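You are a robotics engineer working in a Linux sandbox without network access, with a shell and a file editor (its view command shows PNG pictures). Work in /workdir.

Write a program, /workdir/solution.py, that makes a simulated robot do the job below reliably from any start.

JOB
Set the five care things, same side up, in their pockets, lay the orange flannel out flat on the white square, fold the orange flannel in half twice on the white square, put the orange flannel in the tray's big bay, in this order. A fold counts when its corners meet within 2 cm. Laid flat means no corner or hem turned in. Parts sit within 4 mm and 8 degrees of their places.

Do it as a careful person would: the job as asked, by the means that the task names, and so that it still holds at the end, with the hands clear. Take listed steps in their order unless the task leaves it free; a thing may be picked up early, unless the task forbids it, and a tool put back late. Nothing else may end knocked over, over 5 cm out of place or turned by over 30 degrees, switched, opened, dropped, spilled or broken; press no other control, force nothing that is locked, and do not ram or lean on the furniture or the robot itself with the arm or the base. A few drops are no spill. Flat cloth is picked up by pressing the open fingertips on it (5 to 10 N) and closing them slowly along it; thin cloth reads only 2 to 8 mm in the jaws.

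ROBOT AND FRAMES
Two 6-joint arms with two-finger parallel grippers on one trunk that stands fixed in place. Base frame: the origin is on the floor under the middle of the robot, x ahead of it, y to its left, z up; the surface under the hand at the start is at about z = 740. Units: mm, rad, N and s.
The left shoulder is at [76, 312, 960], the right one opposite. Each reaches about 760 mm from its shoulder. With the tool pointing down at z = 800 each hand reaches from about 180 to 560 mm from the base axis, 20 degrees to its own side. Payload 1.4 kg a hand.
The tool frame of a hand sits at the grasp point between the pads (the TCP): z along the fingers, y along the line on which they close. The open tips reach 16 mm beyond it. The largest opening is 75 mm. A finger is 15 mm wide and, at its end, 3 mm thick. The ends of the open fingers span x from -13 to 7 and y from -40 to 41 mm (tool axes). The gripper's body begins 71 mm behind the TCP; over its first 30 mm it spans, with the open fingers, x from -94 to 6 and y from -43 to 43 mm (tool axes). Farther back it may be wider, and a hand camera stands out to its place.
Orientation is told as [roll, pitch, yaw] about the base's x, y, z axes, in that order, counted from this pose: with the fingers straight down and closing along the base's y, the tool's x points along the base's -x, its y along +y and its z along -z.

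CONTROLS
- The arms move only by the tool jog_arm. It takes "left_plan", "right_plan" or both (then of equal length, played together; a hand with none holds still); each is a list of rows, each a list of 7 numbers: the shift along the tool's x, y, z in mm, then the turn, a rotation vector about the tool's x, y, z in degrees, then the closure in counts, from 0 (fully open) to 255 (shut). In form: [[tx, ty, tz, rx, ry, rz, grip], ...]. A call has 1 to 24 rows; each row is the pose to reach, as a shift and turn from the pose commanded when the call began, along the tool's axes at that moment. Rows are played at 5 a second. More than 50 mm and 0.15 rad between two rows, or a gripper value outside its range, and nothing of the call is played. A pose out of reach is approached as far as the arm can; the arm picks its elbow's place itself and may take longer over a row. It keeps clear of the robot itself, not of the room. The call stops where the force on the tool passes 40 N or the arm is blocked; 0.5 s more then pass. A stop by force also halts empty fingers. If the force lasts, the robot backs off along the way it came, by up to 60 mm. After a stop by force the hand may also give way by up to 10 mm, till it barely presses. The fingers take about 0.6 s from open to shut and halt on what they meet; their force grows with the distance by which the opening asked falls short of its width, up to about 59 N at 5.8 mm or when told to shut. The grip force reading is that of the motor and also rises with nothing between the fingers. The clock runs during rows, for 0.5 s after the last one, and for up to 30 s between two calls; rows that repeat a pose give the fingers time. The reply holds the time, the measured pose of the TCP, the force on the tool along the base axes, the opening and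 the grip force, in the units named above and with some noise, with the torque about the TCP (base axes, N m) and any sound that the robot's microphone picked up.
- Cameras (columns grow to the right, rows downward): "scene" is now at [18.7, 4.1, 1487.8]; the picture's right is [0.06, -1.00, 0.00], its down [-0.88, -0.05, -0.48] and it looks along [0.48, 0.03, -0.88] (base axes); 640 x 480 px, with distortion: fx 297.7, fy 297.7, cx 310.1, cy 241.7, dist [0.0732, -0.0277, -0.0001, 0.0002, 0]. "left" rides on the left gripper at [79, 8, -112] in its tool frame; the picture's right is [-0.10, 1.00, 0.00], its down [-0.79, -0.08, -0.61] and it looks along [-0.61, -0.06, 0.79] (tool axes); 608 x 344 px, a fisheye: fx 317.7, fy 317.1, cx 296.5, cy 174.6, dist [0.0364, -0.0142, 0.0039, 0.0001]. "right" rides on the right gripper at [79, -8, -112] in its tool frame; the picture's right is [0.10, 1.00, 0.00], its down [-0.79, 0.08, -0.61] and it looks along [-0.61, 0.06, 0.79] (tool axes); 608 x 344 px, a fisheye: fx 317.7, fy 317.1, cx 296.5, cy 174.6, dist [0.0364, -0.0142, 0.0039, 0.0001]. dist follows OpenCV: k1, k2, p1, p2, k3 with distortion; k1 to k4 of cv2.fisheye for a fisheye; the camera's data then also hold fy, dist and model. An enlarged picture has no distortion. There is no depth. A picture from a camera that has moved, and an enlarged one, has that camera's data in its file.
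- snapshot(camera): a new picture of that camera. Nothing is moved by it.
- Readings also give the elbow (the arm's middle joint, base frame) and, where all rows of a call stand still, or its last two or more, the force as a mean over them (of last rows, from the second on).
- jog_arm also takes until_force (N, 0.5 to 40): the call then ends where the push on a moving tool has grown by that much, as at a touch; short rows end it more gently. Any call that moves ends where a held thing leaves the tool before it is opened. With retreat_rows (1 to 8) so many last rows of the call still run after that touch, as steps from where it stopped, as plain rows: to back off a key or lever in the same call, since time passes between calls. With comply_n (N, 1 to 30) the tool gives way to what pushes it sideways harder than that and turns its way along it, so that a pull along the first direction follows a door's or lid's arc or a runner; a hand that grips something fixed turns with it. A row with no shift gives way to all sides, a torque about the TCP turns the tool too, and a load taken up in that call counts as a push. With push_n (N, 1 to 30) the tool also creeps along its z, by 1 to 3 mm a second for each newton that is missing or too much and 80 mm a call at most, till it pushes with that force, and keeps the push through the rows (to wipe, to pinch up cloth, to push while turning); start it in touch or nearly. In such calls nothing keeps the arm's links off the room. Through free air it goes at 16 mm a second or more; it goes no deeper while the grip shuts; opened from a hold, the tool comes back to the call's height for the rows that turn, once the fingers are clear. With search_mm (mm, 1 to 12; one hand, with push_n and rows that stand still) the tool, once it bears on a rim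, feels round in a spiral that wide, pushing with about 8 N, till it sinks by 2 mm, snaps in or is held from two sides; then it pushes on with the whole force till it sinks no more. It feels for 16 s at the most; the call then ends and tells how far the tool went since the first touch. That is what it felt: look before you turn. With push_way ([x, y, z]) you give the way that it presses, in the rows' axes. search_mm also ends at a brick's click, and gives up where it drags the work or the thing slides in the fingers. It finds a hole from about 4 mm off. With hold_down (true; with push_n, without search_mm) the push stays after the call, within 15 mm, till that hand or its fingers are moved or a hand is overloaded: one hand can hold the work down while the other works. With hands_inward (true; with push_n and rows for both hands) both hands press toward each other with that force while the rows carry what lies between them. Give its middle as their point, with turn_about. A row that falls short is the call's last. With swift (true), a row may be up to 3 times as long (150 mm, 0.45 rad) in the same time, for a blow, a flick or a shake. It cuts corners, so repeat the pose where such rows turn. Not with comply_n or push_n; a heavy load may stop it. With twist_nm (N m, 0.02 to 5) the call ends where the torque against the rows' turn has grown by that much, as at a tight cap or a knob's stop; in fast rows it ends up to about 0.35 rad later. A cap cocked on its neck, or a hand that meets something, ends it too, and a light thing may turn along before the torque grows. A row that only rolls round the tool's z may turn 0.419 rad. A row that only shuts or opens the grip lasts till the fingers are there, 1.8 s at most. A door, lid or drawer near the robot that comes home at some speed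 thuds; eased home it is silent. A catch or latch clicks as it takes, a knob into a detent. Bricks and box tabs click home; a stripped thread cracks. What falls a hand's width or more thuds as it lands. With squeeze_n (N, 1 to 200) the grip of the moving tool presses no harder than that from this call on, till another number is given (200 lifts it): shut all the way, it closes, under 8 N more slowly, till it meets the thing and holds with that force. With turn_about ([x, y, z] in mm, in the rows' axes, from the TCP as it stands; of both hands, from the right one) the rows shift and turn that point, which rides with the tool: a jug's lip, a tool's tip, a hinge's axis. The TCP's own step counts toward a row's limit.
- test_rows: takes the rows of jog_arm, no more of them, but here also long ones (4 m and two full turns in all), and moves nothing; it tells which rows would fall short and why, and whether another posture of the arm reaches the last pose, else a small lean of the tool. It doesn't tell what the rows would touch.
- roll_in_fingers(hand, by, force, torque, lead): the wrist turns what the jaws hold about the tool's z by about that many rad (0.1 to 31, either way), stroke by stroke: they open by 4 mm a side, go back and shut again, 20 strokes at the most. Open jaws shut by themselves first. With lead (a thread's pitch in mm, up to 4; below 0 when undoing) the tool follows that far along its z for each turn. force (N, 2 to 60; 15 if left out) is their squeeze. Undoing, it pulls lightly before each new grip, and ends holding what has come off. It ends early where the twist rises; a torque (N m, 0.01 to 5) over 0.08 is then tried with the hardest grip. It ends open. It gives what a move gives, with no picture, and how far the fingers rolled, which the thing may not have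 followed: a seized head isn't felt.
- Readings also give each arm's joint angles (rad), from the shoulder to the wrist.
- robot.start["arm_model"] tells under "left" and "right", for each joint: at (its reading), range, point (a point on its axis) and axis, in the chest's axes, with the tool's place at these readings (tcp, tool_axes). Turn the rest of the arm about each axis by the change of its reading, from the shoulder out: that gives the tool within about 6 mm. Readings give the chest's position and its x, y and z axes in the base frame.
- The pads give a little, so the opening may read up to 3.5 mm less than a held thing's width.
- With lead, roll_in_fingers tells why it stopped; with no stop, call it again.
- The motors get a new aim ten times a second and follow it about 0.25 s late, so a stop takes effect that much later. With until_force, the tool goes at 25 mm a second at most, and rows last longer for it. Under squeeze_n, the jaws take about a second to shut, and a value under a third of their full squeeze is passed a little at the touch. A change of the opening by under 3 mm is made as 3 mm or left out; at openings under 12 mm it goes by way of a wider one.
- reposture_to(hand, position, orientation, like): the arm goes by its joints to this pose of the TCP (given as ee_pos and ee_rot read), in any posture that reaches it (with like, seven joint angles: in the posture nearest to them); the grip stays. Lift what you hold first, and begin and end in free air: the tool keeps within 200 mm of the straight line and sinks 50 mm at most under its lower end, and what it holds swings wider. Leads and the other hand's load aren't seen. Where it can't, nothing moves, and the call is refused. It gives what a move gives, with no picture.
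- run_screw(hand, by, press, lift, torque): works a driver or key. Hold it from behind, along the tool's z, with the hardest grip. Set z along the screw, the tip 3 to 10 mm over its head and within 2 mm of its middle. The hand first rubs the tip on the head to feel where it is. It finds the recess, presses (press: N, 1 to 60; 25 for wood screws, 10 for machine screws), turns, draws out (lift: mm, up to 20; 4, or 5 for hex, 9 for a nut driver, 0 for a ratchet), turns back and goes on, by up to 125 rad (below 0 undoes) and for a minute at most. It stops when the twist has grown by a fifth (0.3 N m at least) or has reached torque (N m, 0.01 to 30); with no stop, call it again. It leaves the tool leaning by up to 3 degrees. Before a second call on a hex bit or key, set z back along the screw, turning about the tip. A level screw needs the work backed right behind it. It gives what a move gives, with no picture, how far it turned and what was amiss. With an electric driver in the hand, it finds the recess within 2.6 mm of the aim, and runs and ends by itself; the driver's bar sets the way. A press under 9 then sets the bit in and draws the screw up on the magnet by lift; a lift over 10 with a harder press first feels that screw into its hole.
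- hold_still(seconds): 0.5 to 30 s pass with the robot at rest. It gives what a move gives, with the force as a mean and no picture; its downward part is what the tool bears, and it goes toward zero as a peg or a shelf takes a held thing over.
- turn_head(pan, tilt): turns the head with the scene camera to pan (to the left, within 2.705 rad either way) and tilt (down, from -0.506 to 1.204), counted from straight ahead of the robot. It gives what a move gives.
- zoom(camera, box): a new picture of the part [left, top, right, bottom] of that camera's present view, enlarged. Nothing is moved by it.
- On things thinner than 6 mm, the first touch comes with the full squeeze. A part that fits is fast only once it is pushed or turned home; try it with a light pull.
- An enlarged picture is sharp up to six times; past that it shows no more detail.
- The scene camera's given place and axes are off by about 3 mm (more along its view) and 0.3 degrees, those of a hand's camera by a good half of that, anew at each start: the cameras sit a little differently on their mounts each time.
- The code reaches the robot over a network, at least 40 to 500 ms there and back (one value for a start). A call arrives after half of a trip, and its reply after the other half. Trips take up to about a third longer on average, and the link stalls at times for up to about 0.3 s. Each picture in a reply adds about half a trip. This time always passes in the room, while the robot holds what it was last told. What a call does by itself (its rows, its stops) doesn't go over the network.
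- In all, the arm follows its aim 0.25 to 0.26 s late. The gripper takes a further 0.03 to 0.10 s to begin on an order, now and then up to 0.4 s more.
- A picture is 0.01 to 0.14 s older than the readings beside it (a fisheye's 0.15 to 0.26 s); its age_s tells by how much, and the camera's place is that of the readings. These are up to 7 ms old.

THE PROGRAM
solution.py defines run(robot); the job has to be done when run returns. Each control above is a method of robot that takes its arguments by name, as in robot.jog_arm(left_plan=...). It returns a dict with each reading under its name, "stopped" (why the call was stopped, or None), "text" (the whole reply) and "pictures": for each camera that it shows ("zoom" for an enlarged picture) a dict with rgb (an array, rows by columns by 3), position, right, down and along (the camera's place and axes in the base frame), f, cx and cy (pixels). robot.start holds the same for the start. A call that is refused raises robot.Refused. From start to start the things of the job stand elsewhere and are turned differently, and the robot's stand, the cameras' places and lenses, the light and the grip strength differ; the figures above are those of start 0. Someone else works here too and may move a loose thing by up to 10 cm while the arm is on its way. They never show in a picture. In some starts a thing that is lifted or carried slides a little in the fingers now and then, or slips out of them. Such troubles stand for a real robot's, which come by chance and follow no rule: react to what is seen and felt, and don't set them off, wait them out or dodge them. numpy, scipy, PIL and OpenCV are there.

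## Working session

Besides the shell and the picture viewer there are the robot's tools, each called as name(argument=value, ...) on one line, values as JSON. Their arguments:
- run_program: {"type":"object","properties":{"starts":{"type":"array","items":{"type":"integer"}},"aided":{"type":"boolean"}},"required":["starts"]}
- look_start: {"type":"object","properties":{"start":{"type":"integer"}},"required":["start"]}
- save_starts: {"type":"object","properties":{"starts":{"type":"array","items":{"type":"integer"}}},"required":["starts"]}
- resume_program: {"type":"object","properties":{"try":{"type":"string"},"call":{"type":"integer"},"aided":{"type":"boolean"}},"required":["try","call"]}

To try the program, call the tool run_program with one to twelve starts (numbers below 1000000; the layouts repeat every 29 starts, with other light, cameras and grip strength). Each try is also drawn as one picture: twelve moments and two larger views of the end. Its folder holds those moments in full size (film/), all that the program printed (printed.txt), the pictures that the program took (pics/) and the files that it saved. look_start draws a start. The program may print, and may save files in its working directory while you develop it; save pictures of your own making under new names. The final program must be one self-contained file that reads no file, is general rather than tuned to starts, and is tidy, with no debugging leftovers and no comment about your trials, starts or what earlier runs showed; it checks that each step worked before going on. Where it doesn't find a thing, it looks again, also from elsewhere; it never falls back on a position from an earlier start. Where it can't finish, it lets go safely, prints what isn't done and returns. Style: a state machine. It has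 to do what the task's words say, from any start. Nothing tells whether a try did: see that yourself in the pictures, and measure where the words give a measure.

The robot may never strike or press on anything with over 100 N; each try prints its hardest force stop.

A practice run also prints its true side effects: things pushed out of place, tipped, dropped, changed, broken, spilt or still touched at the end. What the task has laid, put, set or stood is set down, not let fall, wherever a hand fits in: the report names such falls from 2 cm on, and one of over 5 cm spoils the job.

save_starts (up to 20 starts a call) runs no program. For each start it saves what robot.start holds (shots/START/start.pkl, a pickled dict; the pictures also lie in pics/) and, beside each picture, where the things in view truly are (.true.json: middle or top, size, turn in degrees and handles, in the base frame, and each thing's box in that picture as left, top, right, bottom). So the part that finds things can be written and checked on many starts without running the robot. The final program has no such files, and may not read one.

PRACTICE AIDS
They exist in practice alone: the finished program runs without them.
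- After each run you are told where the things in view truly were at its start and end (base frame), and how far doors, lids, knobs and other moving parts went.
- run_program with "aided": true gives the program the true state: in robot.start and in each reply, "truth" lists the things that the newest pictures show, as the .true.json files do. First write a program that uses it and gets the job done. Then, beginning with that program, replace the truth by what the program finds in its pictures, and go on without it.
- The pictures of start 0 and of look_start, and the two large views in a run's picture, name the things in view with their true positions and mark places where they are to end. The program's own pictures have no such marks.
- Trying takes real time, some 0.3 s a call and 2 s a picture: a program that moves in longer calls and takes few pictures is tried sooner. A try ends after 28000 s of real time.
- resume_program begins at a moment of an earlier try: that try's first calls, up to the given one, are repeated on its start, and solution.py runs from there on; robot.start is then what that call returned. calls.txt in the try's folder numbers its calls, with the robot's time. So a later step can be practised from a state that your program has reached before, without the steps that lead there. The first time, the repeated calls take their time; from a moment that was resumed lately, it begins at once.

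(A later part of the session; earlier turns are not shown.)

```bash
cd /workdir; cat src/k_flannel.py src/z_main.py dev/log0.py dev/c1.py dev/main.py
```

```text
def level(point, height=0.0):
    return np.array([point[0], point[1], TABLE + height])


def toward(angle):
    return rot_z(angle)[:, 0]


def angle_of(way):
    return math.atan2(way[1], way[0])


def across(way):
    """The level direction to the left of this one."""
    return np.cross(UP, way)


def enclosed(polygons):
    following = np.roll(polygons, -1, -2)
    return 0.5 * (polygons[..., 0] * following[..., 1] - polygons[..., 1] * following[..., 0]).sum(-1)


class Flannel:
    """The flannel as one picture shows it.

    outline: its edge, laid on the table; rim: the part of that which nothing hides;
    corners: the four that span most of it, near right, far right, far left and near left."""

    SIDE = 252.0
    CORNERS = np.array([[-1, -1, 0], [1, -1, 0], [1, 1, 0], [-1, 1, 0]]) / 2

    def __init__(self, view, height=1.5):
        self.view, mask = view, cloth_mask(view)
        contours = cv2.findContours(cv2.morphologyEx(mask, cv2.MORPH_OPEN, np.ones((3, 3))), cv2.RETR_EXTERNAL, cv2.CHAIN_APPROX_NONE)[0]
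        contours = sorted((c[:, 0].astype(float) for c in contours if len(c) > 120), key=len, reverse=True)
        if not contours:
            raise Trouble("the flannel is not to be seen")
        colours = tints(view)
        grey = np.uint8((colours[..., 1] < -0.13) & (colours[..., 2] < 0) & (mask == 0)) * 255
        hidden = cv2.morphologyEx(grey, cv2.MORPH_OPEN, np.ones((7, 7))) | getattr(view, "hidden", 0)
        pixels = np.vstack(contours)
        self.seen = view.inside(pixels, 3) & (sample(cv2.dilate(hidden, np.ones((9, 9))), pixels) == 0)
        self.points = view.on_plane(pixels, TABLE + height) - UP * height
        self.outline, self.rim = self.points[:len(contours[0])], self.points[self.seen]
        self.area = abs(enclosed(self.outline))
        self.corners = self.widest_corners()
        self.middle = self.corners.mean(0)

    def widest_corners(self):
        hull = cv2.approxPolyDP(cv2.convexHull(np.float32(self.outline[:, :2])), 0.8, True)[:, 0].astype(float)
        if len(hull) < 4:
            raise Trouble("the flannel is not to be seen")
        quads = hull[np.array(list(itertools.combinations(range(len(hull)), 4)))]
        quad = quads[np.abs(enclosed(quads)).argmax()]
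        quad = quad if enclosed(quad) > 0 else quad[::-1]
        quad = max((np.roll(quad, i, 0) for i in range(4)), key=lambda q: (q * self.CORNERS[:, :2]).sum())
        return np.array([level(corner) for corner in quad])

    def edge(self, first, last, reach=14.0):
        """The straight edge near the line between two points: its two ends, and the share of it that is seen."""
        length, way = np.linalg.norm(last - first), unit(last - first)
        s, d = (self.rim - first) @ way / length, (self.rim - first) @ across(way)
        near = (s > 0.05) & (s < 0.95) & (np.abs(d) < reach * 1.5)
        terms, d, ends = np.stack([1 - s[near], s[near]], 1), d[near], np.zeros(2)
        for scale in (reach, reach / 2, reach / 4, 2.0, 1.5):
            weighted = terms.T / (1 + ((d - terms @ ends) / scale) ** 2) ** 2
            ends = np.linalg.solve(weighted @ terms + 0.2 * np.array([[1.1, -1], [-1, 1.1]]), weighted @ d)
        share = len(np.unique((s[near][np.abs(d - terms @ ends) < 3] * 20).astype(int))) / 18
        return first + across(way) * ends[0], last + across(way) * ends[1], share

    def corner(self, near, outward, reach=30.0):
        """The corner near a point that sticks out in the given direction; None if it doesn't show."""
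        close = np.linalg.norm(self.points - near, axis=1) < reach
        best = np.where(close, self.points @ outward, -np.inf).argmax()
        found = close[best] and self.seen[best] and np.linalg.norm(self.points[best] - near) < reach - 3
        return self.points[best] if found else None

    def reach_from(self, point, way):
        """Where a line from the point along the way meets the outline."""
        offsets = self.outline - point
        near = np.abs(offsets @ across(way)) < 8
        if not near.any():
            raise Trouble("the flannel is not where it was")
        return point + way * (offsets[near] @ way).max()

    @property
    def outward(self):
        """For each corner, the way in which it points."""
        corners = self.corners
        return np.array([unit(unit(corners[i] - corners[i - 1]) + unit(corners[i] - corners[i - 3])) for i in range(4)])

    @property
    def turn(self):
        offsets = self.corners - self.middle
        return math.atan2(np.cross(self.CORNERS, offsets)[:, 2].sum(), (self.CORNERS * offsets).sum())

    def slack(self, pair):
        """By how much two corners lie nearer to each other than those of the flat flannel."""
        return np.linalg.norm(np.diff(self.CORNERS[pair], axis=0)) * self.SIDE - np.linalg.norm(np.diff(self.corners[pair], axis=0))

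    def is_flat(self, slack):
        """Whether it lies spread out, short of its full size by no more than the slack."""
        pairs = itertools.combinations(range(4), 2)
        return max(self.slack(list(pair)) for pair in pairs) < slack and self.area > (self.SIDE - slack) ** 2
class Job:
    """The state machine. Each state is a method that gives the next state, or None at the end."""

    LIMITS = {"find": 4, "plan": 60, "troubles": 14}

    def __init__(self, robot):
        self.link = Link(robot)
        self.head, self.hands = Head(self.link), Hands(self.link, None)
        self.table = self.survey = self.step = self.tray_home = None
        self.counts, self.drawn = {}, np.zeros(3)
        self.steps = ["set the care things in their pockets", "lay the flannel out flat", "fold the flannel once",
                      "fold the flannel again", "put the flannel in the bay"]

    def count(self, what, limit, complaint):
        self.counts[what] = self.counts.get(what, 0) + 1
        if self.counts[what] > limit:
            raise Stuck(complaint)

    def run(self):
        state = self.find
        while state:
            note('STATE', state.__name__, self.link.last['time_s'])  #D
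            try:
                state = state()
            except Stuck as reason:
                print(f"Not done: {'; '.join(self.steps)} ({reason}).")
                state = None

    def find(self):
        self.count("find", 3, "the tray or the square is not to be found")
        self.hands.park()
        fixtures = self.head.find_fixtures()
        if fixtures is None:
            return self.find
        self.table = self.hands.table = Table(*fixtures)
        self.survey = Survey(self.head, self.table)
        self.survey.all()
        for arm in self.hands.arms:
            self.hands.calibrate(arm)
        return self.plan

    def look(self):
        self.hands.park()
        self.survey.all()
        return self.plan

    def plan(self):
        self.count("plan", 26, "too many tries")
        things = [thing for thing in self.table.things if not thing.pocket]
        if not things:
            if len(self.table.things) == sum(len(kind.pockets) for kind in KINDS):
                return self.put_tray_back
            self.count("missing", 3, "a care thing is not to be found")
            return self.look
        things.sort(key=lambda thing: KINDS.index(thing.kind.upright))
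        self.step = Planner(self.table, self.hands.arms).next_step(things)
        if self.step is None:
            self.count("no way", 2, "a care thing is out of reach")
            return self.look
        self.hands.park(*[arm for arm in self.hands.arms if arm is not self.step.arm])
        return self.carry if isinstance(self.step, Leg) else self.drag

    def carry(self):
        leg = self.step
        note('LEG', leg.thing.kind.name, leg.arm.side, leg.grasps[0].tilt, leg.grasps[0].across, leg.pocket, leg.thing.T[:2, 3], leg.goal[:2, 3], leg.cost)  #D
        porter = Porter(self.hands, leg)
        try:
            porter.run()
        except Trouble as trouble:
            note('TROUBLE', trouble)  #D
            if porter.hold is None:
                self.table.mishaps.append((porter.origin[:2, 3], leg.headings[0]))
            porter.give_up()
        return self.look

    def drag(self):
        drag, table = self.step, self.table
        note('DRAG', drag.thing and drag.thing.kind.name, drag.on_top, drag.arm.side, drag.tool[:3, 3], drag.tool[:3, 2], drag.shift, drag.outcome[:2, 3])  #D
        if drag.thing:
            table.mishaps.append((drag.thing.T[:2, 3], None))
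            drag.thing.sure = False
        try:
            if drag.on_top:
                self.hands.draw([drag], 5)
            else:
                self.hands.shove(drag)
        except Trouble as trouble:
            note('TROUBLE', trouble)  #D
            return self.look
        if drag.thing:
            drag.thing.T = drag.outcome
            return self.look
        before = table.tray
        table.move_tray(drag.outcome)
        self.look()
        self.drawn += table.tray[:3, 3] - before[:3, 3]
        return self.plan

    def put_tray_back(self):
        if np.linalg.norm(self.drawn) > 25:
            self.step = Planner(self.table, self.hands.arms).tray_back(-self.drawn)
            if self.step:
                return self.drag
            note('CANNOT RESTORE', self.drawn)  #D
        self.steps.pop(0)
        return None


class Stuck(Exception):
    """The job can't be finished."""


def run(robot):
    Job(robot).run()
import pickle, io
LOG=[]; NOTES=[]
_call=Link.call
def _logged(self,name,**k):
    r=_call(self,name,**k)
    rec={a:b for a,b in r.items() if a!='pictures'}
    if r.get('pictures'):
        rec['pictures']={c:{a:b for a,b in p.items() if a!='rgb'} for c,p in r['pictures'].items()}
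    LOG.append((name,k,rec))
    return r
Link.call=_logged
def note(*a):
    NOTES.append(f'[{len(LOG)}] '+' '.join(str(np.round(x,2).tolist()) if isinstance(x,(np.ndarray,np.floating,float)) else str(x) for x in a))
def dump(robot,extra=None):
    open('notes.txt','w').write('\n'.join(NOTES)+'\n')
    pickle.dump(({a:b for a,b in robot.start.items() if a!='pictures'},LOG,extra),open('log.pkl','wb'))
def guarded(body):
    def run(robot):
        try: body(robot)
        except Exception:
            import traceback; note(traceback.format_exc()); print('EXC')
        finally: dump(robot)
    return run
def truth_of(r,name):
    return [t for t in r['truth'] if name in t['name']]
def last_truth():
    for n,k,r in LOG[::-1]:
        if r.get('truth') and r.get('pictures'): return r['truth']
def true_miss(p):
    t=last_truth()
    if not t: return ''
    key=p.kind.name.split()[-1]; tray=[x for x in t if 'care tray' in x['name']]
    c=[x for x in t if key in x['name'] and 'goal' not in x['name']]
    if not c or not tray: return 'no truth'
    T=flat_pose(*tray[0]['centre'][:2],math.radians(tray[0]['yaw']))
    m=min((apply(inverse(T),x['centre'])-[*p.leg.pocket,POCKET_FLOOR+p.kind.height/2] for x in c),key=np.linalg.norm)
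    return 'TRUE '+str(m.round(1))
def true_cloth():
    t=last_truth(); c=[x for x in t or [] if 'orange' in x['name'] and 'own_corners' in x]
    if not c: return ''
    C=np.array(c[0]['own_corners']); g=lambda i,j:(C[j]-C[i])[:2].round().astype(int).tolist()
    if np.linalg.norm(C[0]-C[2])<90: return f'TRUE2 max {max(np.linalg.norm(a-b) for a in C for b in C):.0f} rel {g(0,1)} {g(0,2)} {g(0,3)} at {C[0].round().tolist()}'
    if np.linalg.norm(C[0]-C[1])<70: return f'TRUE1 gaps {g(0,1)} {g(3,2)} at {C[[0,3]].round().tolist()}'
    return 'TRUE '+str(C[:,:2].round().astype(int).tolist())
JOB=[]; BASE=[0]
def checkpoint(name):
    job=JOB[0]; robot=job.link.robot; job.link.robot=None
    import sys,types
    class P(pickle.Pickler):
        def persistent_id(s,o):
            if isinstance(o,Kind): return ('kind',KINDS.index(o.upright),o.upright.lying.index(o) if o is not o.upright else -1)
        def reducer_override(s,o):
            if type(o).__name__ in globals() and globals()[type(o).__name__] is type(o) and hasattr(o,'__dict__') and type(o).__name__!='Rotation':
                return (types.SimpleNamespace,(),{**o.__dict__,'_cls':type(o).__name__})
            return NotImplemented
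    P(open(f'ck_{name}.pkl','wb')).dump(job); job.link.robot=robot; note('checkpoint',name,BASE[0]+len(LOG))
def resume(robot,path):
    import types
    class U(pickle.Unpickler):
        def persistent_load(s,p): return KINDS[p[1]] if p[2]<0 else KINDS[p[1]].lying[p[2]]
        def find_class(s,m,n): return Box if n=='SimpleNamespace' else super().find_class(m,n)
    class Box:
        def __setstate__(s,d): d=dict(d); s.__class__=globals()[d.pop('_cls')]; s.__dict__.update(d)
    job=U(open(path,'rb')).load(); job.link.robot=robot; JOB[:]=[job]; return job
def snap(p,r=110):
    JOB[0].head.close_up([level(p)+[x,y,0] for x in (-r*.75,r*.75) for y in (-r,r)]); note('snap',true_cloth())
def variant(first):
    import glob,os
    return int(os.path.basename(sorted(glob.glob('/workdir/runs/*'))[-1])[:3])-first
def own():
    JOB[0].head.overview()
    return np.array([x for x in last_truth() if 'orange' in x['name'] and 'own_corners' in x][0]['own_corners'])
def tipshot(arm,r=40):
    v=arm.picture(); u=v.project(arm.tip[None])[0]
    JOB[0].link.call('zoom',camera=arm.side,box=[int(u[0]-r*4/3),int(u[1]-r),int(u[0]+r*4/3),int(u[1]+r)])
def let_go(self):
    L=self.left; L.set_opening(24,4,2); L.move(shifted(L.tool,[-22,0,6]),shifted(L.tool,[-25,0,50]),step=8); self.hands.park()
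FILM=[]
def resume_any(robot,pattern):
    import glob
    p=np.array(list(robot.start['pictures'].values())[0]['position']); best=None
    for path in glob.glob('/workdir/runs/'+pattern):
        j=resume(robot,path); d=np.linalg.norm((inverse(j.head.error)@j.head.wide.T)[:3,3]-p)
        if best is None or d<best[0]: best=(d,path)
    note('resumed',best[1][14:],best[0]); return resume(robot,best[1])
def peek(arm,p,r=80):
    v=arm.picture(); u=v.project(np.array(p)[None])[0]; u=np.clip(u,[r,r],[608-r,344-r])
    JOB[0].link.call('zoom',camera=arm.side,box=[int(u[0]-r),int(u[1]-r),int(u[0]+r),int(u[1]+r)])
def wall(arm,p,along,name,r=60):
    v=arm.picture(); u=v.project(np.array(p)[None]+UP*8)[0]; u=np.clip(u,[r,r],[608-r,344-r])
    z=View(JOB[0].link.call('zoom',camera=arm.side,box=[int(u[0]-r),int(u[1]-r),int(u[0]+r),int(u[1]+r)])['pictures']['zoom'])
    z.T=v.T@inverse(v.read@v.mount)@z.T
    G=p+np.arange(-36,36,.25)[None,:,None]*along+np.arange(26,-10,-.25)[:,None,None]*UP
    im=np.ascontiguousarray(from_above(z,z.rgb,G)); im[104,::20]=255; im[100:108,::40]=255; im[::4,144]=255
    cv2.imwrite(f'w_{name}.png',im[...,::-1])
def truly():
    t=[x for x in last_truth() or [] if 'orange' in x['name'] and 'own_corners' in x]
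    return np.array(t[0]['own_corners']) if t else np.zeros((4,3))
@guarded
def run(robot):
    j=Job(robot); JOB[:]=[j]; j.run(); j.hands.park(); f=j.folder=Folder(j.hands,j.head); checkpoint('things')
    for i in range(7):
        fl=f.look()
        if not f.on_its_place(fl): f.draw_to_place(fl)
        elif not fl.is_flat(8): f.stretch(fl)
        else: break
        j.hands.park()
    checkpoint('flat')
    f.fold_once(fl); fl=f.look(); checkpoint('f1')
    f.turn_strip(fl); fl=f.look(); checkpoint('turned'); FILM.append(1); f.fold_again(fl); f.look(); checkpoint('f2')
run=guarded(run)
```

```bash
cd /workdir; cat src/g_plan.py; cat src/d_shapes.py | head -70
```

```text
PAD = np.array([1.5, 0.0, 9.0])
PLATFORM_EDGE, PLATFORM_TOP = 160.0, 895.0
HAND_BODY = np.array([[x, y, z] for x in (-94, -40, 13) for y in (-60, -30, 0, 30, 60) for z in (-68, -100)]
                     + [[x, y, z] for x in (60, 102) for y in (-28, 0, 28) for z in (-95, -135)]
                     + [[x, y, z] for x in (-85, -5) for y in (-40, 40) for z in (-130, -170)], float)
FINGER_SKIN = np.array([[x, y, z] for z, back, thick in ((16, -2, 3), (8, -8, 4), (0, -14, 5), (-12, -22, 9),
                                                        (-25, -31, 14), (-45, -46, 20))
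                        for x in (6.5, (6.5 + back) / 2, back) for y in (0, thick)], float)


def hand_points(opening, half_width=60.0):
    finger = FINGER_SKIN + [0, opening / 2, 0]
    return np.vstack([finger, finger * [1, -1, 1], np.clip(HAND_BODY, [-200, -half_width, -200], [200, half_width, 0])])


class Thing:
    """One care thing: its kind, its pose, the pocket that it sits in, if any, and whether it was well seen."""

    def __init__(self, kind, T, pocket=None, sure=False):
        self.kind, self.T, self.pocket, self.sure = kind, T, pocket, sure

    def covers(self, point, margin=0.0):
        return plan_distance(apply(inverse(self.T), point), self.kind.size, self.kind.corner) < margin


class Table:
    """What is known to lie on the table."""

    def __init__(self, tray, square):
        self.tray, self.square, self.things = tray, square, []
        self.cloth, self.bay_empty, self.mishaps = None, True, []

    def pocket_pose(self, pocket):
        return self.tray @ pose(np.eye(3), [*pocket, POCKET_FLOOR])

    def free_pockets(self, kind):
        return [p for p in kind.pockets if all(thing.pocket != p for thing in self.things)]

    def move_tray(self, tray):
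        for thing in self.things:
            thing.T = tray @ inverse(self.tray) @ thing.T if thing.pocket else thing.T
        self.tray = tray

    def on_tray(self, point):
        return plan_distance(apply(inverse(self.tray), point), TRAY_SIZE, 8) < 0

    def solids(self, points, skip):
        """For each solid on the table but the skipped ones: how far the points are beside it, and its top."""
        blocks = [(thing.T, thing.kind.size, thing.kind.corner) for thing in self.things if thing not in skip]
        for T, size, corner in blocks + ([] if self.cloth is None or "cloth" in skip else [(*self.cloth, 0.0)]):
            yield plan_distance((points - T[:3, 3]) @ rot_z(yaw_of(T)), size, corner), T[2, 3] + size[2]
        if "tray" not in skip:
            local = apply(inverse(self.tray), points)
            outside = plan_distance(local, TRAY_SIZE, 8)
            yield np.maximum(outside, -plan_distance(local - BAY_CENTRE, BAY_SIZE, 0)), TABLE + TRAY_TOP
            yield outside, TABLE + BAY_FLOOR
        yield points[..., 0] - PLATFORM_EDGE, PLATFORM_TOP

    def clearance(self, points, *skip):
        """How far the nearest of the points is from the table and all solids."""
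        gaps = [np.maximum(beside, points[:, 2] - top).min() for beside, top in self.solids(points, skip)]
        return min(points[:, 2].min() - TABLE, *gaps)

    def room(self, points, *skip):
        """How far the nearest of the points is, sideways, from all solids."""
        return min(beside.min() for beside, _ in self.solids(points, skip))

    def lifts(self, points, margin, *skip):
        """By how much each set of points has to be raised to clear everything by the margin."""
        lifts = [np.where(beside < margin + 4, top - points[..., 2], -np.inf).max(-1)
                 for beside, top in self.solids(points, skip)]
        return np.max(lifts + [TABLE - points[..., 2].min(-1)], 0) + margin


class Grasp:
    """A way to hold a thing: the jaws close across one of its two level axes and are tilted about it."""

    TILTS = (0.0, 0.12, -0.12, 0.24, -0.24, 0.36, -0.36, 0.46, 0.54, 0.62, 0.7, 0.77, 0.84)
    SPARE_TO_TAKE, SPARE_TO_LEAVE, BACK = 21.0, 9.0, 45.0

    def __init__(self, kind, across, tilt, height=None, turns=(0.0, math.pi)):
        self.kind, self.across, self.tilt, self.turns = kind, across, tilt, np.array(turns)
        self.width, self.height = kind.size[across], height or kind.grip
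        self.key = (id(kind), across, tilt, self.height, turns)

    @classmethod
    def pairs(cls, kind, after):
        """The grasps to take a thing with, each with the same hold as it is when the thing is left.
        One that lies on its side is set upright by tilting the jaws through a right angle."""
        if after is not kind:
            return [(cls(kind, 0, sense * tilt, turns=(turn,)), cls(after, kind.across, sense * (tilt - math.pi / 2), after.height / 2))
                    for sense, turn in ((1, math.pi), (-1, 0.0)) for tilt in (0.72, 0.785, 0.85)]
        sides = (0, 1) if kind is ERASER else (0,)
        return [(grasp, grasp) for grasp in (cls(kind, across, tilt) for tilt in cls.TILTS for across in sides)]

    def headings(self, arm, T):
        if self.kind.round:
            return arm.bearing(T[:3, 3]) + np.radians([0, 20, -20, 45, -45, 70, -70, 90, -90])
        return yaw_of(T) + (1 - self.across) * math.pi / 2 + self.turns

    def tool(self, T, heading, back=0.0, rise=0.0):
        R = tool_axes(heading, self.tilt)
        return pose(R, apply(T, [0, 0, self.height]) + UP * rise - R @ (PAD + [0, 0, back]))

    def cost(self, table, arm, thing, T, heading, leaving):
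        """How awkward it is to take or leave the thing at the pose T; None if it can't be done."""
        tool, on_tray = self.tool(T, heading), table.on_tray(T[:3, 3])
        q = arm.easy_joints(tool, 0.75 if on_tray and leaving else 0.55)
        away = self.tool(T, heading, self.BACK, 10)
        if q is None or any(arm.easy_joints(goal, 0.5) is None for goal in (away, shifted(tool, UP * 45))):
            return None
        points = hand_points(self.width + (self.SPARE_TO_LEAVE if leaving else self.SPARE_TO_TAKE))
        gap = min(table.clearance(apply(goal, points), thing) for goal in (shifted(tool, UP * 9 * on_tray), away))
        if gap < 3:
            return None
        roll = wrap(heading - arm.bearing(T[:3, 3]))
        mishaps = sum(1.5 if abs(wrap(heading - way)) < 0.2 else 0.7
                      for place, way in table.mishaps if way is not None and np.linalg.norm(place - T[:2, 3]) < 20)
        return mishaps + 0.15 * roll ** 2 + (8 if on_tray else 3) * max(0, 1.15 - q[2]) ** 2 + (max(0, 12 - gap) / 7) ** 2


class Leg:
    """One arm takes a thing and leaves it: in a pocket, or on the table for the next leg."""

    def __init__(self, cost, arm, thing, grasps, headings, goal, pocket):
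        self.cost, self.arm, self.thing, self.grasps = cost, arm, thing, grasps
        self.headings, self.goal, self.pocket = headings, goal, pocket


class Drag:
    """Fingertips move a thing or the tray along the table: from behind it, or pressed on its top."""

    def __init__(self, arm, tool, shift, opening):
        self.arm, self.tool, self.shift, self.opening = arm, tool, shift, opening
        self.thing, self.outcome, self.on_top = None, None, False


def pushed(T, size, contact, shift):
    """The poses that a block goes through while a fingertip that sticks to a point of it makes the shift."""
    poses, steps = [], math.ceil(np.linalg.norm(shift) / 15)
    for _ in range(steps):
        lever = np.cross(UP, T[:3, :3] @ contact) / math.sqrt(size[:2] @ size[:2] / 15)
        slide = np.linalg.solve(np.eye(3) + np.outer(lever, lever), shift / steps)
        T = nudged(T, [*slide, 0, 0, lever @ slide / math.sqrt(size[:2] @ size[:2] / 15)])
        poses.append(T)
    return poses


class Planner:
    """Finds the easiest ways to get things into their pockets."""

    RELAY_COST, AWKWARD, HARD_TO_TAKE = 1.0, 2.2, 4.2

    def __init__(self, table, arms):
        self.table, self.arms, self.known = table, arms, {}

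    def berth(self, arm, thing, grasp, T, leaving):
        """The cost and the hand's heading of the best way to take or leave a thing at the pose, or None."""
        key = (arm.side, id(thing), grasp.key, T.tobytes(), leaving)
            near = np.linalg.norm(T[:2, 3] - arm.kin.foot) < 545 + 230 * abs(grasp.tilt)
            options = [(grasp.cost(self.table, arm, thing, T, heading, leaving), heading)
                       for heading in (grasp.headings(arm, T) if near else [])]
            self.known[key] = min((option for option in options if option[0] is not None), default=None)

    def ease(self, thing, T, leaving):
        """The least cost of taking or leaving a thing at a pose."""
        options = [(self.berth(arm, thing, grasp, T, leaving), grasp)
                   for arm in self.arms for grasp, _ in Grasp.pairs(thing.kind, thing.kind)]
        return min((berth[0] + 4 * grasp.tilt ** 2 for berth, grasp in options if berth), default=math.inf)

    def leg(self, thing, start, goal, after, pocket=None):
        best = None
        for arm in self.arms:
            for grasps in Grasp.pairs(thing.kind, after):
                cost = 0.2 * grasps[0].across + grasps[0].tilt ** 2 * (4 if pocket else 1.5)
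                take = (best is None or cost < best.cost) and self.berth(arm, thing, grasps[0], start, False)
                leave = take and self.berth(arm, thing, grasps[1], goal, True)
                if leave and (best is None or cost + take[0] + leave[0] < best.cost):
                    best = Leg(cost + take[0] + leave[0], arm, thing, grasps, (take[1], leave[1]), goal, pocket)
        return best

    def nearest_arm(self, T):
        return min(self.arms, key=lambda arm: np.linalg.norm(T[:2, 3] - arm.kin.foot))

    def free_poses(self, thing, kind, arms, turns):
        """Free places on the table that suit the arms, the handiest first."""
        places = []
        for x, y, z in ground_grid((250, -480), (620, 481), TABLE, 30.0).reshape(-1, 3):
            strain = sum((max(0, abs(np.linalg.norm([x, y] - arm.kin.foot) - 390) - 60) / 100) ** 2 for arm in arms)
            bearing = np.mean([arm.bearing((x, y)) for arm in arms])
            for rank, turn in enumerate(turns if strain < 6 else ()):
                T = flat_pose(x, y, bearing + math.pi / 2 + turn)
                room = self.table.room(apply(T, kind.hull), thing)
                if room > 18:
                    detour = np.linalg.norm(T[:2, 3] - thing.T[:2, 3]) / 2000
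                    places.append((strain + (max(0, 55 - room) / 30) ** 2 + 0.05 * rank + detour, len(places), T))
        places = [T for _, _, T in sorted(places)]
        return places[:4] + places[4:60:5] + places[60:300:21]

    def two_legs(self, thing, places, after, goal, goal_kind, pocket):
        firsts = []
        for T in places:
            first = self.leg(thing, thing.T, T, after)
            second = first and self.leg(thing, T, T if goal is None else goal, goal_kind, pocket)
            if second:
                first.cost += second.cost + self.RELAY_COST
                firsts.append(first)
                if len(firsts) == 3:
                    break
        return firsts

    def to_pocket(self, thing):
        """The first leg of the easiest way into a free pocket, with the cost of the whole way; or None."""
        legs, kind = [], thing.kind
        for pocket in self.table.free_pockets(kind):
            goal = self.table.pocket_pose(pocket)
            direct = self.leg(thing, thing.T, goal, kind, pocket)
            legs += [direct] if direct else []
            least = self.ease(thing, goal, True) + self.RELAY_COST
            if least < min((leg.cost for leg in legs), default=math.inf):
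                arms = [self.nearest_arm(thing.T), self.nearest_arm(goal)]
                places = self.free_poses(thing, kind, arms, (0.0,) if kind.round else (0.0, 0.5, -0.5))
                legs += self.two_legs(thing, places, kind, goal, kind, pocket)
        return min(legs, key=lambda leg: leg.cost, default=None)

    def set_upright(self, thing):
        """The leg that rights a thing that lies on its side, or that turns it so that it can be righted."""
        kind, arms = thing.kind, [self.nearest_arm(thing.T)]
        quarter = math.pi / 2
        for T in self.free_poses(thing, kind.upright, arms, (0.0,) if kind.upright.round else (0.0, quarter)):
            leg = self.leg(thing, thing.T, T, kind.upright)
            if leg:
                return leg
        places = self.free_poses(thing, kind, arms, (0.0, quarter, -quarter))
        return min(self.two_legs(thing, places, kind, None, kind.upright, None), key=lambda leg: leg.cost, default=None)

    def sweeps(self, arm, tool, shift, opening, *skip):
        """Whether the arm can take its fingertips along the shift without the hand meeting anything else."""
        if any(arm.easy_joints(shifted(tool, move), 0.42) is None for move in (0, UP * 30, shift, shift + UP * 30)):
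            return False
        points = apply(tool, hand_points(opening))
        return self.table.clearance(np.vstack([points + shift * s for s in np.linspace(0, 1, 6)]), *skip) > 2

    def drag_thing(self, thing, contact, shift):
        """The plainest way to move a thing by the contact point: from behind, or pressing on its top or far edge."""
        postures = [(0.0, tilt, 0.0) for tilt in np.arange(0, 0.85, 0.12)]
        postures += [(side * math.pi / 2, 0.0, -side * lean) for side in (1, -1) for lean in np.arange(0, 1.15, 0.14)]
        arm, on_top = self.nearest_arm(thing.T), contact[2] > thing.kind.height - 5
        for roll, tilt, lean in sorted(postures, key=lambda p: abs(p[0]) / 2 + p[1] + abs(p[2])):
            R, opening = tool_axes(arm.bearing(thing.T[:3, 3]) + roll, tilt, lean), 4.0 if roll or on_top else 18.0
            for gap in (0,) if on_top else (12, 20, 28, 36):
                tool, way = pose(R, apply(thing.T, contact) - unit(shift) * gap - R @ TIP), shift + unit(shift) * gap
                if on_top or self.table.clearance(apply(tool, hand_points(opening))) > 7:
                    if self.sweeps(arm, tool, way, opening, thing):
                        drag = Drag(arm, tool, way, opening)
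                        drag.thing, drag.on_top = thing, on_top
                        return drag
                    break
        return None

    def draw_nearer(self, thing):
        """A drag that brings a thing to where it is easier to take, or turns it so; or None."""
        kind, arm, options = thing.kind, self.nearest_arm(thing.T), []
        for turn in np.radians([0, 25, -25, 50, -50, 75, -75]):
            way = -rot_z(arm.bearing(thing.T[:3, 3]) + turn)[:, 0]
            contacts, back = [(np.array([0, 0, kind.height]), 4.0)] * (kind is TIN), -way @ thing.T[:3, :3]
            for along in (0, 40, -40) if kind is BRUSH else (0,):
                line = [0, along, 10] + np.arange(70.0)[:, None] * back
                side = line[(plan_distance(line, kind.size, kind.corner) > 0).argmax()]
                contacts += [(side, 0.2 + 0.3 * abs(turn)), (side + back * 12 + UP * (kind.height - 14), 2 + abs(turn))]
            for contact, cost in contacts:
                for i, T in enumerate(pushed(thing.T, kind.size, contact, way * (45 if kind is BRUSH else 135))):
                    if self.table.room(apply(T, kind.hull), thing) < min(12, 4 * i + 3):
                        break
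                    if i % 3 == 2:
                        ease = min(self.ease(thing, T, False), 9) + np.linalg.norm(T[:2, 3] - arm.kin.foot) / 500
                        options.append((cost + ease + i / 8, len(options), contact, way * 15 * (i + 1), T))
        drags = ((self.drag_thing(thing, contact, shift), outcome) for _, _, contact, shift, outcome in sorted(options))
        failed = sum(np.linalg.norm(place - thing.T[:2, 3]) < 20 for place, way in self.table.mishaps if way is None)
        drags = list(itertools.islice((pair for pair in drags if pair[0]), 3 * failed + 1))
        if not drags or failed > 3:
            return None
        drag, drag.outcome = drags[-1]
        return drag

    def tray_can_go(self, shift):
        outline = apply(self.table.tray, box_edges(0, 0, 0, *TRAY_SIZE, 0, step=12).points)
        seated = [thing for thing in self.table.things if self.table.on_tray(thing.T[:3, 3])]
        at_first = self.table.room(outline, "tray", *seated)
        sweep = np.vstack([outline + shift * s for s in np.linspace(0.2, 1, 9)])
        return self.table.room(sweep, "tray", *seated) > min(10, at_first - 1)

    def tray_drag(self, push):
        """A drag that pushes the tray by one of its walls with the fingers spread; push: along one of its axes."""
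        tray, way = self.table.tray, unit(push)
        if not self.tray_can_go(tray[:3, :3] @ push):
            return None
        outside = TRAY_BALANCE * abs(way[1]) - way * [*TRAY_SIZE, 0] / 2
        inside = BAY_CENTRE + [50 * abs(way[1]), 0, 0] + way * [*BAY_SIZE, 0] / 2
        seated = [thing for thing in self.table.things if thing.pocket]
        for tilt in (0, 0.12, -0.12, 0.24, -0.24, 0.36, -0.36, 0.48, 0.6, 0.72):
            for arm, wall, gap in itertools.product(self.arms, [outside] + [inside] * self.table.bay_empty, (14, 22, 30)):
                point = apply(tray, wall - way * gap + UP * 13)
                bearing = arm.bearing(point)
                tool = tips_at(point, bearing + wrap(yaw_of(tray) + math.pi / 2 * abs(way[1]) - bearing, math.pi), tilt)
                points = apply(inverse(tray) @ tool, hand_points(70.0))
                spare = ((wall - points[points[:, 2] < TRAY_TOP + 2]) @ way).min()
                shift = tray[:3, :3] @ (push + way * spare)
                if self.table.clearance(apply(tray, points)) > 6 and self.sweeps(arm, tool, shift, 70.0, "tray", *seated):
                    drag = Drag(arm, tool, shift, 70.0)
                    drag.outcome = tray @ pose(np.eye(3), push)
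                    return drag
        return None

    def with_tray_moved(self, shift):
        table = copy.copy(self.table)
        table.things = [copy.copy(thing) if thing.pocket else thing for thing in table.things]
        table.move_tray(shifted(table.tray, shift))
        return Planner(table, self.arms)

    def draw_tray(self, thing):
        """The shortest drag of the tray that makes one of the thing's pockets easy to reach, or None."""
        for length, way in itertools.product(range(35, 211, 35), ([-1, 0, 0], [1, 0, 0], [0, -1, 0], [0, 1, 0])):
            shift = self.table.tray[:3, :3] @ way * length
            for pocket in self.table.free_pockets(thing.kind) if shift[0] < 0 and self.tray_can_go(shift) else ():
                ease = self.with_tray_moved(shift).ease(thing, shifted(self.table.pocket_pose(pocket), shift), True)
                drag = ease < self.AWKWARD - 0.7 and self.tray_drag(np.array(way) * length)
                if drag:
                    return drag
        return None

    def tray_back(self, shift):
        """A short drag that takes the tray on along the larger part of the shift, or along the other; or None."""
        parts = sorted(np.diag(shift @ self.table.tray[:3, :3]), key=np.linalg.norm, reverse=True)
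        drags = (self.tray_drag(part * min(1, 85 / np.linalg.norm(part))) for part in parts if np.linalg.norm(part) > 14)
        return next((drag for drag in drags if drag), None)

    def next_step(self, things):
        """A leg or a drag that brings one of the things on, the earlier ones first; or None."""
        awkward = []
        for thing in things:
            pockets = map(self.table.pocket_pose, self.table.free_pockets(thing.kind))
            if self.ease(thing, thing.T, False) > self.HARD_TO_TAKE:
                step = self.draw_nearer(thing)
            elif thing.kind.upright is not thing.kind:
                step = self.set_upright(thing)
            elif min(self.ease(thing, pocket, True) for pocket in pockets) > self.AWKWARD:
                step = self.draw_tray(thing)
            else:
                step = self.to_pocket(thing)
            if step:
                return step
            awkward.append(thing)
        steps = (self.set_upright(thing) if thing.kind.upright is not thing.kind
                 else self.to_pocket(thing) or self.out_of_the_way(thing) for thing in awkward)
        return next((step for step in steps if step), None)

    def out_of_the_way(self, thing):
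        """A leg that clears the table between the tray and the robot of a thing whose pocket is out of reach."""
        def in_the_way(T):
            return abs(T[1, 3] - self.table.tray[1, 3]) < 270
        if in_the_way(thing.T):
            for T in self.free_poses(thing, thing.kind, self.arms, (0.0,)):
                leg = not in_the_way(T) and self.leg(thing, thing.T, T, thing.kind)
                if leg:
                    return leg
        return None
def flat_pose(x, y, yaw, z=TABLE):
    return pose(rot_z(yaw), [x, y, z])


def yaw_of(T):
    return math.atan2(T[1, 0], T[0, 0])


def block(length, width, bottom, top, corner, bevel):
    """Points on a block with round corners and rounded upper and lower edges."""
    rise, turn = np.meshgrid(np.linspace(-1, 1, 10) * math.pi / 2, (np.arange(40) + 0.5) * math.pi / 20)
    out = np.stack([np.cos(turn), np.sin(turn)], -1)
    inset = corner - bevel * (1 - np.cos(rise))
    plan = np.sign(out) * [length / 2 - corner, width / 2 - corner] + out * inset[..., None]
    height = np.where(rise > 0, top - bevel, bottom + bevel) + bevel * np.sin(rise)
    return np.dstack([plan, height]).reshape(-1, 3)


def plan_distance(points, size, corner):
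    """How far points lie outside a centred rectangle with round corners (negative inside)."""
    d = np.abs(points[..., :2]) - np.asarray(size[:2]) / 2 + corner
    return np.linalg.norm(np.maximum(d, 0), axis=-1) + np.minimum(d.max(-1), 0) - corner


class Kind:
    """A kind of care thing. Its frame stands in the middle of its underside.

    tint: the range of colours of its top against the table's (see `tints`); grip: the height to hold it at;
    pockets: the places of its pockets in the tray; parts: the convex parts whose outlines show;
    marks: edges on its top, each with the least slope of a distant view that shows them;
    ranging: how far to trust the distance that its size in a picture gives (0 to 1)."""

    def __init__(self, name, size, corner, tint, grip, pockets, parts=(), marks=(), ranging=0.0):
        self.name, self.size, self.corner, self.tint, self.grip = name, np.array(size, float), corner, tint, grip
        self.pockets, self.parts, self.marks, self.ranging = pockets, parts, marks, ranging
        self.round = 2 * corner >= max(size[:2])
        self.height, self.upright, self.lying = self.size[2], self, []
        self.hull = block(size[0], size[1], 0, size[2], corner, 0)[[0, 9] + np.arange(0, 400, 20)[:, None]].reshape(-1, 3)

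    def edges(self, thing, camera, above=-1.0):
        eye = apply(inverse(thing), camera[:3, 3])
        aside = np.linalg.norm(eye[:2]) - 65
        edges = sum((mark for mark, slope in self.marks if eye[2] - self.height > slope * aside), Edges())
        for cloud, kind, darker, low, high in self.parts:
            outline = silhouette(cloud, eye, kind)
            outline = outline[(outline.points[:, 2] >= max(low, above)) & (outline.points[:, 2] <= high)]
            edges += outline.flipped() if darker else outline
        return edges


class Lying(Kind):
    """A kind of thing that has fallen on its side, with its top toward +y; its own axis `across` is along x."""

    def __init__(self, upright, across, tint, grip):
        size = (upright.size[across], upright.height, upright.size[1 - across])
        super().__init__(upright.name, size, 2, tint, grip, [])
        R = rot([-math.pi / 2, 0, 0]) @ rot_z(across * math.pi / 2)
        self.upright, self.across, self.own = upright, across, pose(R, [0, -size[1] / 2, size[2] / 2])
        upright.lying.append(self)

    def edges(self, thing, camera, above=-1.0):
        return self.upright.edges(thing @ self.own, camera).moved(self.own)


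TIN = Kind("wax tin", (54, 54, 26), 27, [(0.4, -0.26, -0.55), (1.05, -0.73, -1.5)], 21, [(66, 69), (66, -69)],
           marks=[(circle_edges(0, 0, 26, 24.7, WARM), 0.1),
                  (circle_edges(0, 0, 26, 22.8, BRIGHT) + circle_edges(0, 0, 26, 21.5, BRIGHT).flipped(), 0.9)], ranging=0.4)
JAR = Kind("cream jar", (43, 43, 48), 21.5, [(0.21, -0.19, -0.85), (0.21, -0.2, -1.35)], 37, [(66, 0)],
           [(block(43, 43, 38, 48, 21.5, 0), BRIGHT, True, 0, 50), (block(42.6, 42.6, 0, 38, 21.3, 0), ANY, False, -1, 33)],
           ranging=0.7)
```

```bash
cd /workdir; cat dev/m.sh; ls runs/123*; cat runs/123*/notes.txt | cut -c1-260; cat dev/calls.py; cat dev/show2.py
```

```text
#!/bin/bash
# m.sh regex run...
re=$1; shift
for r in "$@"; do for d in /workdir/runs/$r*/; do echo "== $(basename $d)"; grep -v "^ " $d/notes.txt | grep -E "$re" | sed -E 's/flannel \[\[[^T]*\]\] \[[^T]*\] /fl /; s/array//g; s/([0-9]\.[0-9])[0-9]+/\1/g; s/\.0([^0-9])/\1/g; s/, +/,/g; s/ None//' | cut -c1-170; done; done
calls.txt
film
film.png
log.pkl
notes.txt
pics
printed.txt
solution.py
[0] resumed 108_start6/ck_turned.pkl 0.0
[2] flannel [[252.0, 137.0], [507.0, 149.0], [504.0, 274.0], [257.0, 258.0]] [-3, 127, 5, 131, 70, 84] 180 TRUE1 gaps [3, -6] [2, -1] at [[248.0, 146.0, 741.0], [507.0, 154.0, 741.0]]
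[5] sight left [-0.14, -1.61, 1.34] [0.29, 0.15, 0.19] 0.81 309
[7] pressed None (array([-0.57957954, -0.0219709 ,  2.58826945]), array([-0.77,  0.27,  1.74]))
[8] pressed None (array([-0.17374542, -0.28554618,  2.51426635]), array([-2.41,  0.97,  4.64]))
[10] level 0.02 -0.2 [0.07, 3.36, 15.47] [-0.38, -0.04, 0.85]
[11] level -0.01 -0.05 [-2.93, 2.48, 13.19] [-0.31, 0.03, 0.76]
[14] pressed None (array([-1.72820298,  0.54302653,  3.47572064]), array([-3.11, -2.68,  2.68]))
[16] opening -3.0 9.32 [-14.0, -14.0, -14.0, 2.5, 3.0, 3.5, 4.5, 7.0, 10.5, 9.5, 5.5, 3.5, 2.5, 1.5, 1.0, 0.5, 0.0, -0.5, -1.5] 15.34
[19] slid None 3.5 -1.03 -1.06 [-2.25, -3.99, 3.77]
[22] slid None 3.5 0.95 -3.37 [-3.14, -4.29, 3.38]
[26] clamped 2.4 None
[29] beneath 0.0
[35] flannel [[267.0, 132.0], [508.0, 159.0], [518.0, 275.0], [270.0, 255.0]] [10, 136, 3, 129, 68, 100] 177 TRUE1 gaps [3, -7] [7, -5] at [[263.0, 141.0, 741.0], [509.0, 160.0, 744.0]]
[37] pressed None (array([-1.53109055, -0.82679709,  0.09194217]), array([-2.38,  0.03,  2.62]))
[38] slid None -0.07 -1.01 -2.45 [2.52, 5.91, 2.76]
[41] clamped 2.4 None
[44] flannel [[270.0, 135.0], [520.0, 157.0], [529.0, 271.0], [271.0, 258.0]] [1, 138, -6, 129, 63, 88] 175 TRUE1 gaps [3, -7] [7, -3] at [[265.0, 144.0, 741.0], [510.0, 161.0, 745.0]]
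[44] flaps 120.76 11.27 [[44.0, -10.0], [32.0, 6.0]] true [[-211.0, -8.0], [-209.0, -16.0], [41.0, -8.0], [34.0, -5.0]]
[44] page right 0.2 0.0 0
[44] page right 0.0 0.1 0
[44] page left 0.1 0.2 0.1
[44] page left 0.25 1.1 0.2
[48] held [-0.48, -4.03, -1.28] [1.8, 6.67, -2.75] [0.08, 2.79, 13.85] [-1.19, -4.11, 9.45]
[49] snap TRUE2 max 151 rel [4, -6] [12, 6] [119, 77] at [265.0, 143.0, 741.0]
[53] Traceback (most recent call last):
  File "solution.py", line 2447, in run
    try: body(robot)
         ~~~~^^^^^^^
  File "solution.py", line 2646, in run
    fl=f.look(); f.fold_again(fl,34); j.hands.park(); f.look(); checkpoint('f2')
                                      ~~~~~~~~~~~~^^
  File "solution.py", line 1519, in park
    self.travel({arm: self.parking(arm)}, 1)
    ~~~~~~~~~~~^^^^^^^^^^^^^^^^^^^^^^^^^^^^^
  File "solution.py", line 1508, in travel
    *way, end = self.way_to(arm, goal, height)
                ~~~~~~~~~~~^^^^^^^^^^^^^^^^^^^
  File "solution.py", line 1500, in way_to
    a, b = arm.need_joints(first), arm.need_joints(last)
           ~~~~~~~~~~~~~~~^^^^^^^
  File "solution.py", line 719, in need_joints
    raise Trouble(f"the {self.side} hand does not reach {np.round(goal[:3, 3])}")
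<run_path>.Trouble: the left hand does not reach [301. 268. 774.]

import pickle,sys,glob,numpy as np
np.set_printoptions(suppress=True,linewidth=200)
run,a,b=sys.argv[1],int(sys.argv[2]),int(sys.argv[3]); sides=sys.argv[4:] or ['left']
st,LOG,_=pickle.load(open(glob.glob(f'/workdir/runs/{run}/')[0]+'log.pkl','rb'))
for i,(n,k,r) in list(enumerate(LOG,1))[a-1:b]:
    if 'left_ee_pos' not in r: print(i,n); continue
    for s in sides:
        print(i,n,s[0],len(k.get(s+'_plan',[])),{x:y for x,y in k.items() if 'plan' not in x and x in('push_n','until_force')},np.round(r[s+'_ee_pos']),np.degrees(r[s+'_ee_rot']).round(),np.round(r[s+'_contact_force']),r[s+'_opening'],r['stopped'] or '')
import sys,glob,cv2,numpy as np
# show2.py ncols width  run:pats:slice ...
n=int(sys.argv[1]); W=int(sys.argv[2]); fs=[]
for a in sys.argv[3:]:
    run,pat,sl=a.split('/')
    for d in sorted(glob.glob(f'/workdir/runs/{run}*/')):
        fs+=sorted([f for p in pat.split(',') for f in glob.glob(d+f'pics/*{p}.png')],key=lambda f:int(f.split('/')[-1].split('_')[0]))[eval('np.s_['+sl+']')]
H=max(int(cv2.imread(f).shape[0]*W/cv2.imread(f).shape[1]) for f in fs); ims=[]
for f in fs:
    im=cv2.imread(f); k=min(W/im.shape[1],H/im.shape[0]); im=cv2.resize(im,None,fx=k,fy=k,interpolation=cv2.INTER_AREA)[:H,:W]
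    im=np.clip(255*(im/255.)**0.8,0,255).astype(np.uint8)
    o=np.zeros((H,W,3),np.uint8); o[:im.shape[0],:im.shape[1]]=im
    cv2.putText(o,f.split('/')[-3].split('start')[1]+':'+f.split('/')[-1][:-4],(4,14),0,.45,(0,255,255),1); ims.append(o)
while len(ims)%n: ims.append(ims[0]*0)
cv2.imwrite('/workdir/v/o.png',np.vstack([np.hstack(ims[i:i+n]) for i in range(0,len(ims),n)]))
```

```bash
cd /workdir; ls runs/123*/pics; python3 dev/show2.py 4 400 123/zoom/: ; python3 - <<'E'
import pickle,glob,numpy as np
st,LOG,_=pickle.load(open(glob.glob('/workdir/runs/123*/')[0]+'log.pkl','rb'))
for i,(n,k,r) in enumerate(LOG,1):
    if 'left_ee_pos' in r and i>22: print(i,n,{x:y for x,y in k.items() if 'plan' not in x and x!='push_way'},[ (s[0],[int(x[6]) for x in k[s+'_plan']]) for s in ('left','right') if s+'_plan' in k and len(set(x[6] for x in k[s+'_plan']))>1],r['left_opening'],r['left_grasp_force'],'|',r['right_opening'],r['right_grasp_force'],r['stopped'])
E
```

```text
274_zoom.json
274_zoom.png
275_scene.json
275_scene.png
276_zoom.json
276_zoom.png
279_left.json
279_left.png
291_right.json
291_right.png
292_right.json
292_right.png
293_zoom.json
293_zoom.png
295_right.json
295_right.png
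296_zoom.json
296_zoom.png
298_right.json
298_right.png
299_zoom.json
299_zoom.png
304_right.json
304_right.png
305_right.json
305_right.png
306_zoom.json
306_zoom.png
309_scene.json
309_scene.png
310_zoom.json
310_zoom.png
314_left.json
314_left.png
315_zoom.json
315_zoom.png
318_scene.json
318_scene.png
319_zoom.json
319_zoom.png
324_zoom.json
324_zoom.png
25 jog_arm {} [('l', [96, 83, 71, 71])] 54.4 0.1 | 25.8 0.1 None
26 jog_arm {'squeeze_n': 200} [('r', [184, 202, 219, 237, 255, 255, 255])] 54.4 0.0 | 2.4 13.8 None
27 jog_arm {} [] 54.4 0.0 | 2.4 14.0 None
28 jog_arm {} [] 54.4 0.0 | 2.4 13.1 None
32 jog_arm {} [] 54.4 0.0 | 2.4 13.2 None
33 jog_arm {} [] 26.5 0.2 | 2.4 13.3 None
36 jog_arm {} [] 26.5 0.1 | 2.4 13.2 None
37 jog_arm {'push_n': 2} [] 26.2 0.0 | 2.4 13.3 None
38 jog_arm {'push_n': 2} [] 26.2 0.2 | 2.4 13.5 None
41 jog_arm {'squeeze_n': 200} [('l', [183, 201, 219, 237, 255, 255, 255])] 2.4 57.0 | 2.4 13.5 None
42 jog_arm {} [] 2.4 56.7 | 2.4 13.5 None
45 jog_arm {} [] 2.4 57.7 | 2.0 10.6 None
46 jog_arm {} [] 2.4 56.8 | 2.0 11.0 None
47 jog_arm {} [] 2.4 57.3 | 2.0 11.5 None
48 jog_arm {} [] 2.4 57.7 | 2.0 11.8 None
50 jog_arm {} [('l', [227, 207, 187, 180, 180, 180, 180, 180, 180, 180]), ('r', [227, 207, 187, 180, 180, 180, 180, 180, 180, 180])] 22.8 0.1 | 22.4 0.0 None
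51 jog_arm {} [] 22.8 0.1 | 22.4 0.0 None
52 jog_arm {} [] 22.8 0.0 | 22.4 0.1 None
53 reposture_to {'hand': 'right', 'position': [223.31743545397285, -570.4957352304451, 954.2809847162013], 'orientation': [0.011594319291914124, -0.058630074644240526, -0.5526392323421185], 'like': [-0.976, 0.283, 0.0, 1.583, 1.225, 1.539, -0.436]} [] 22.8 0.0 | 22.4 0.0 None
```

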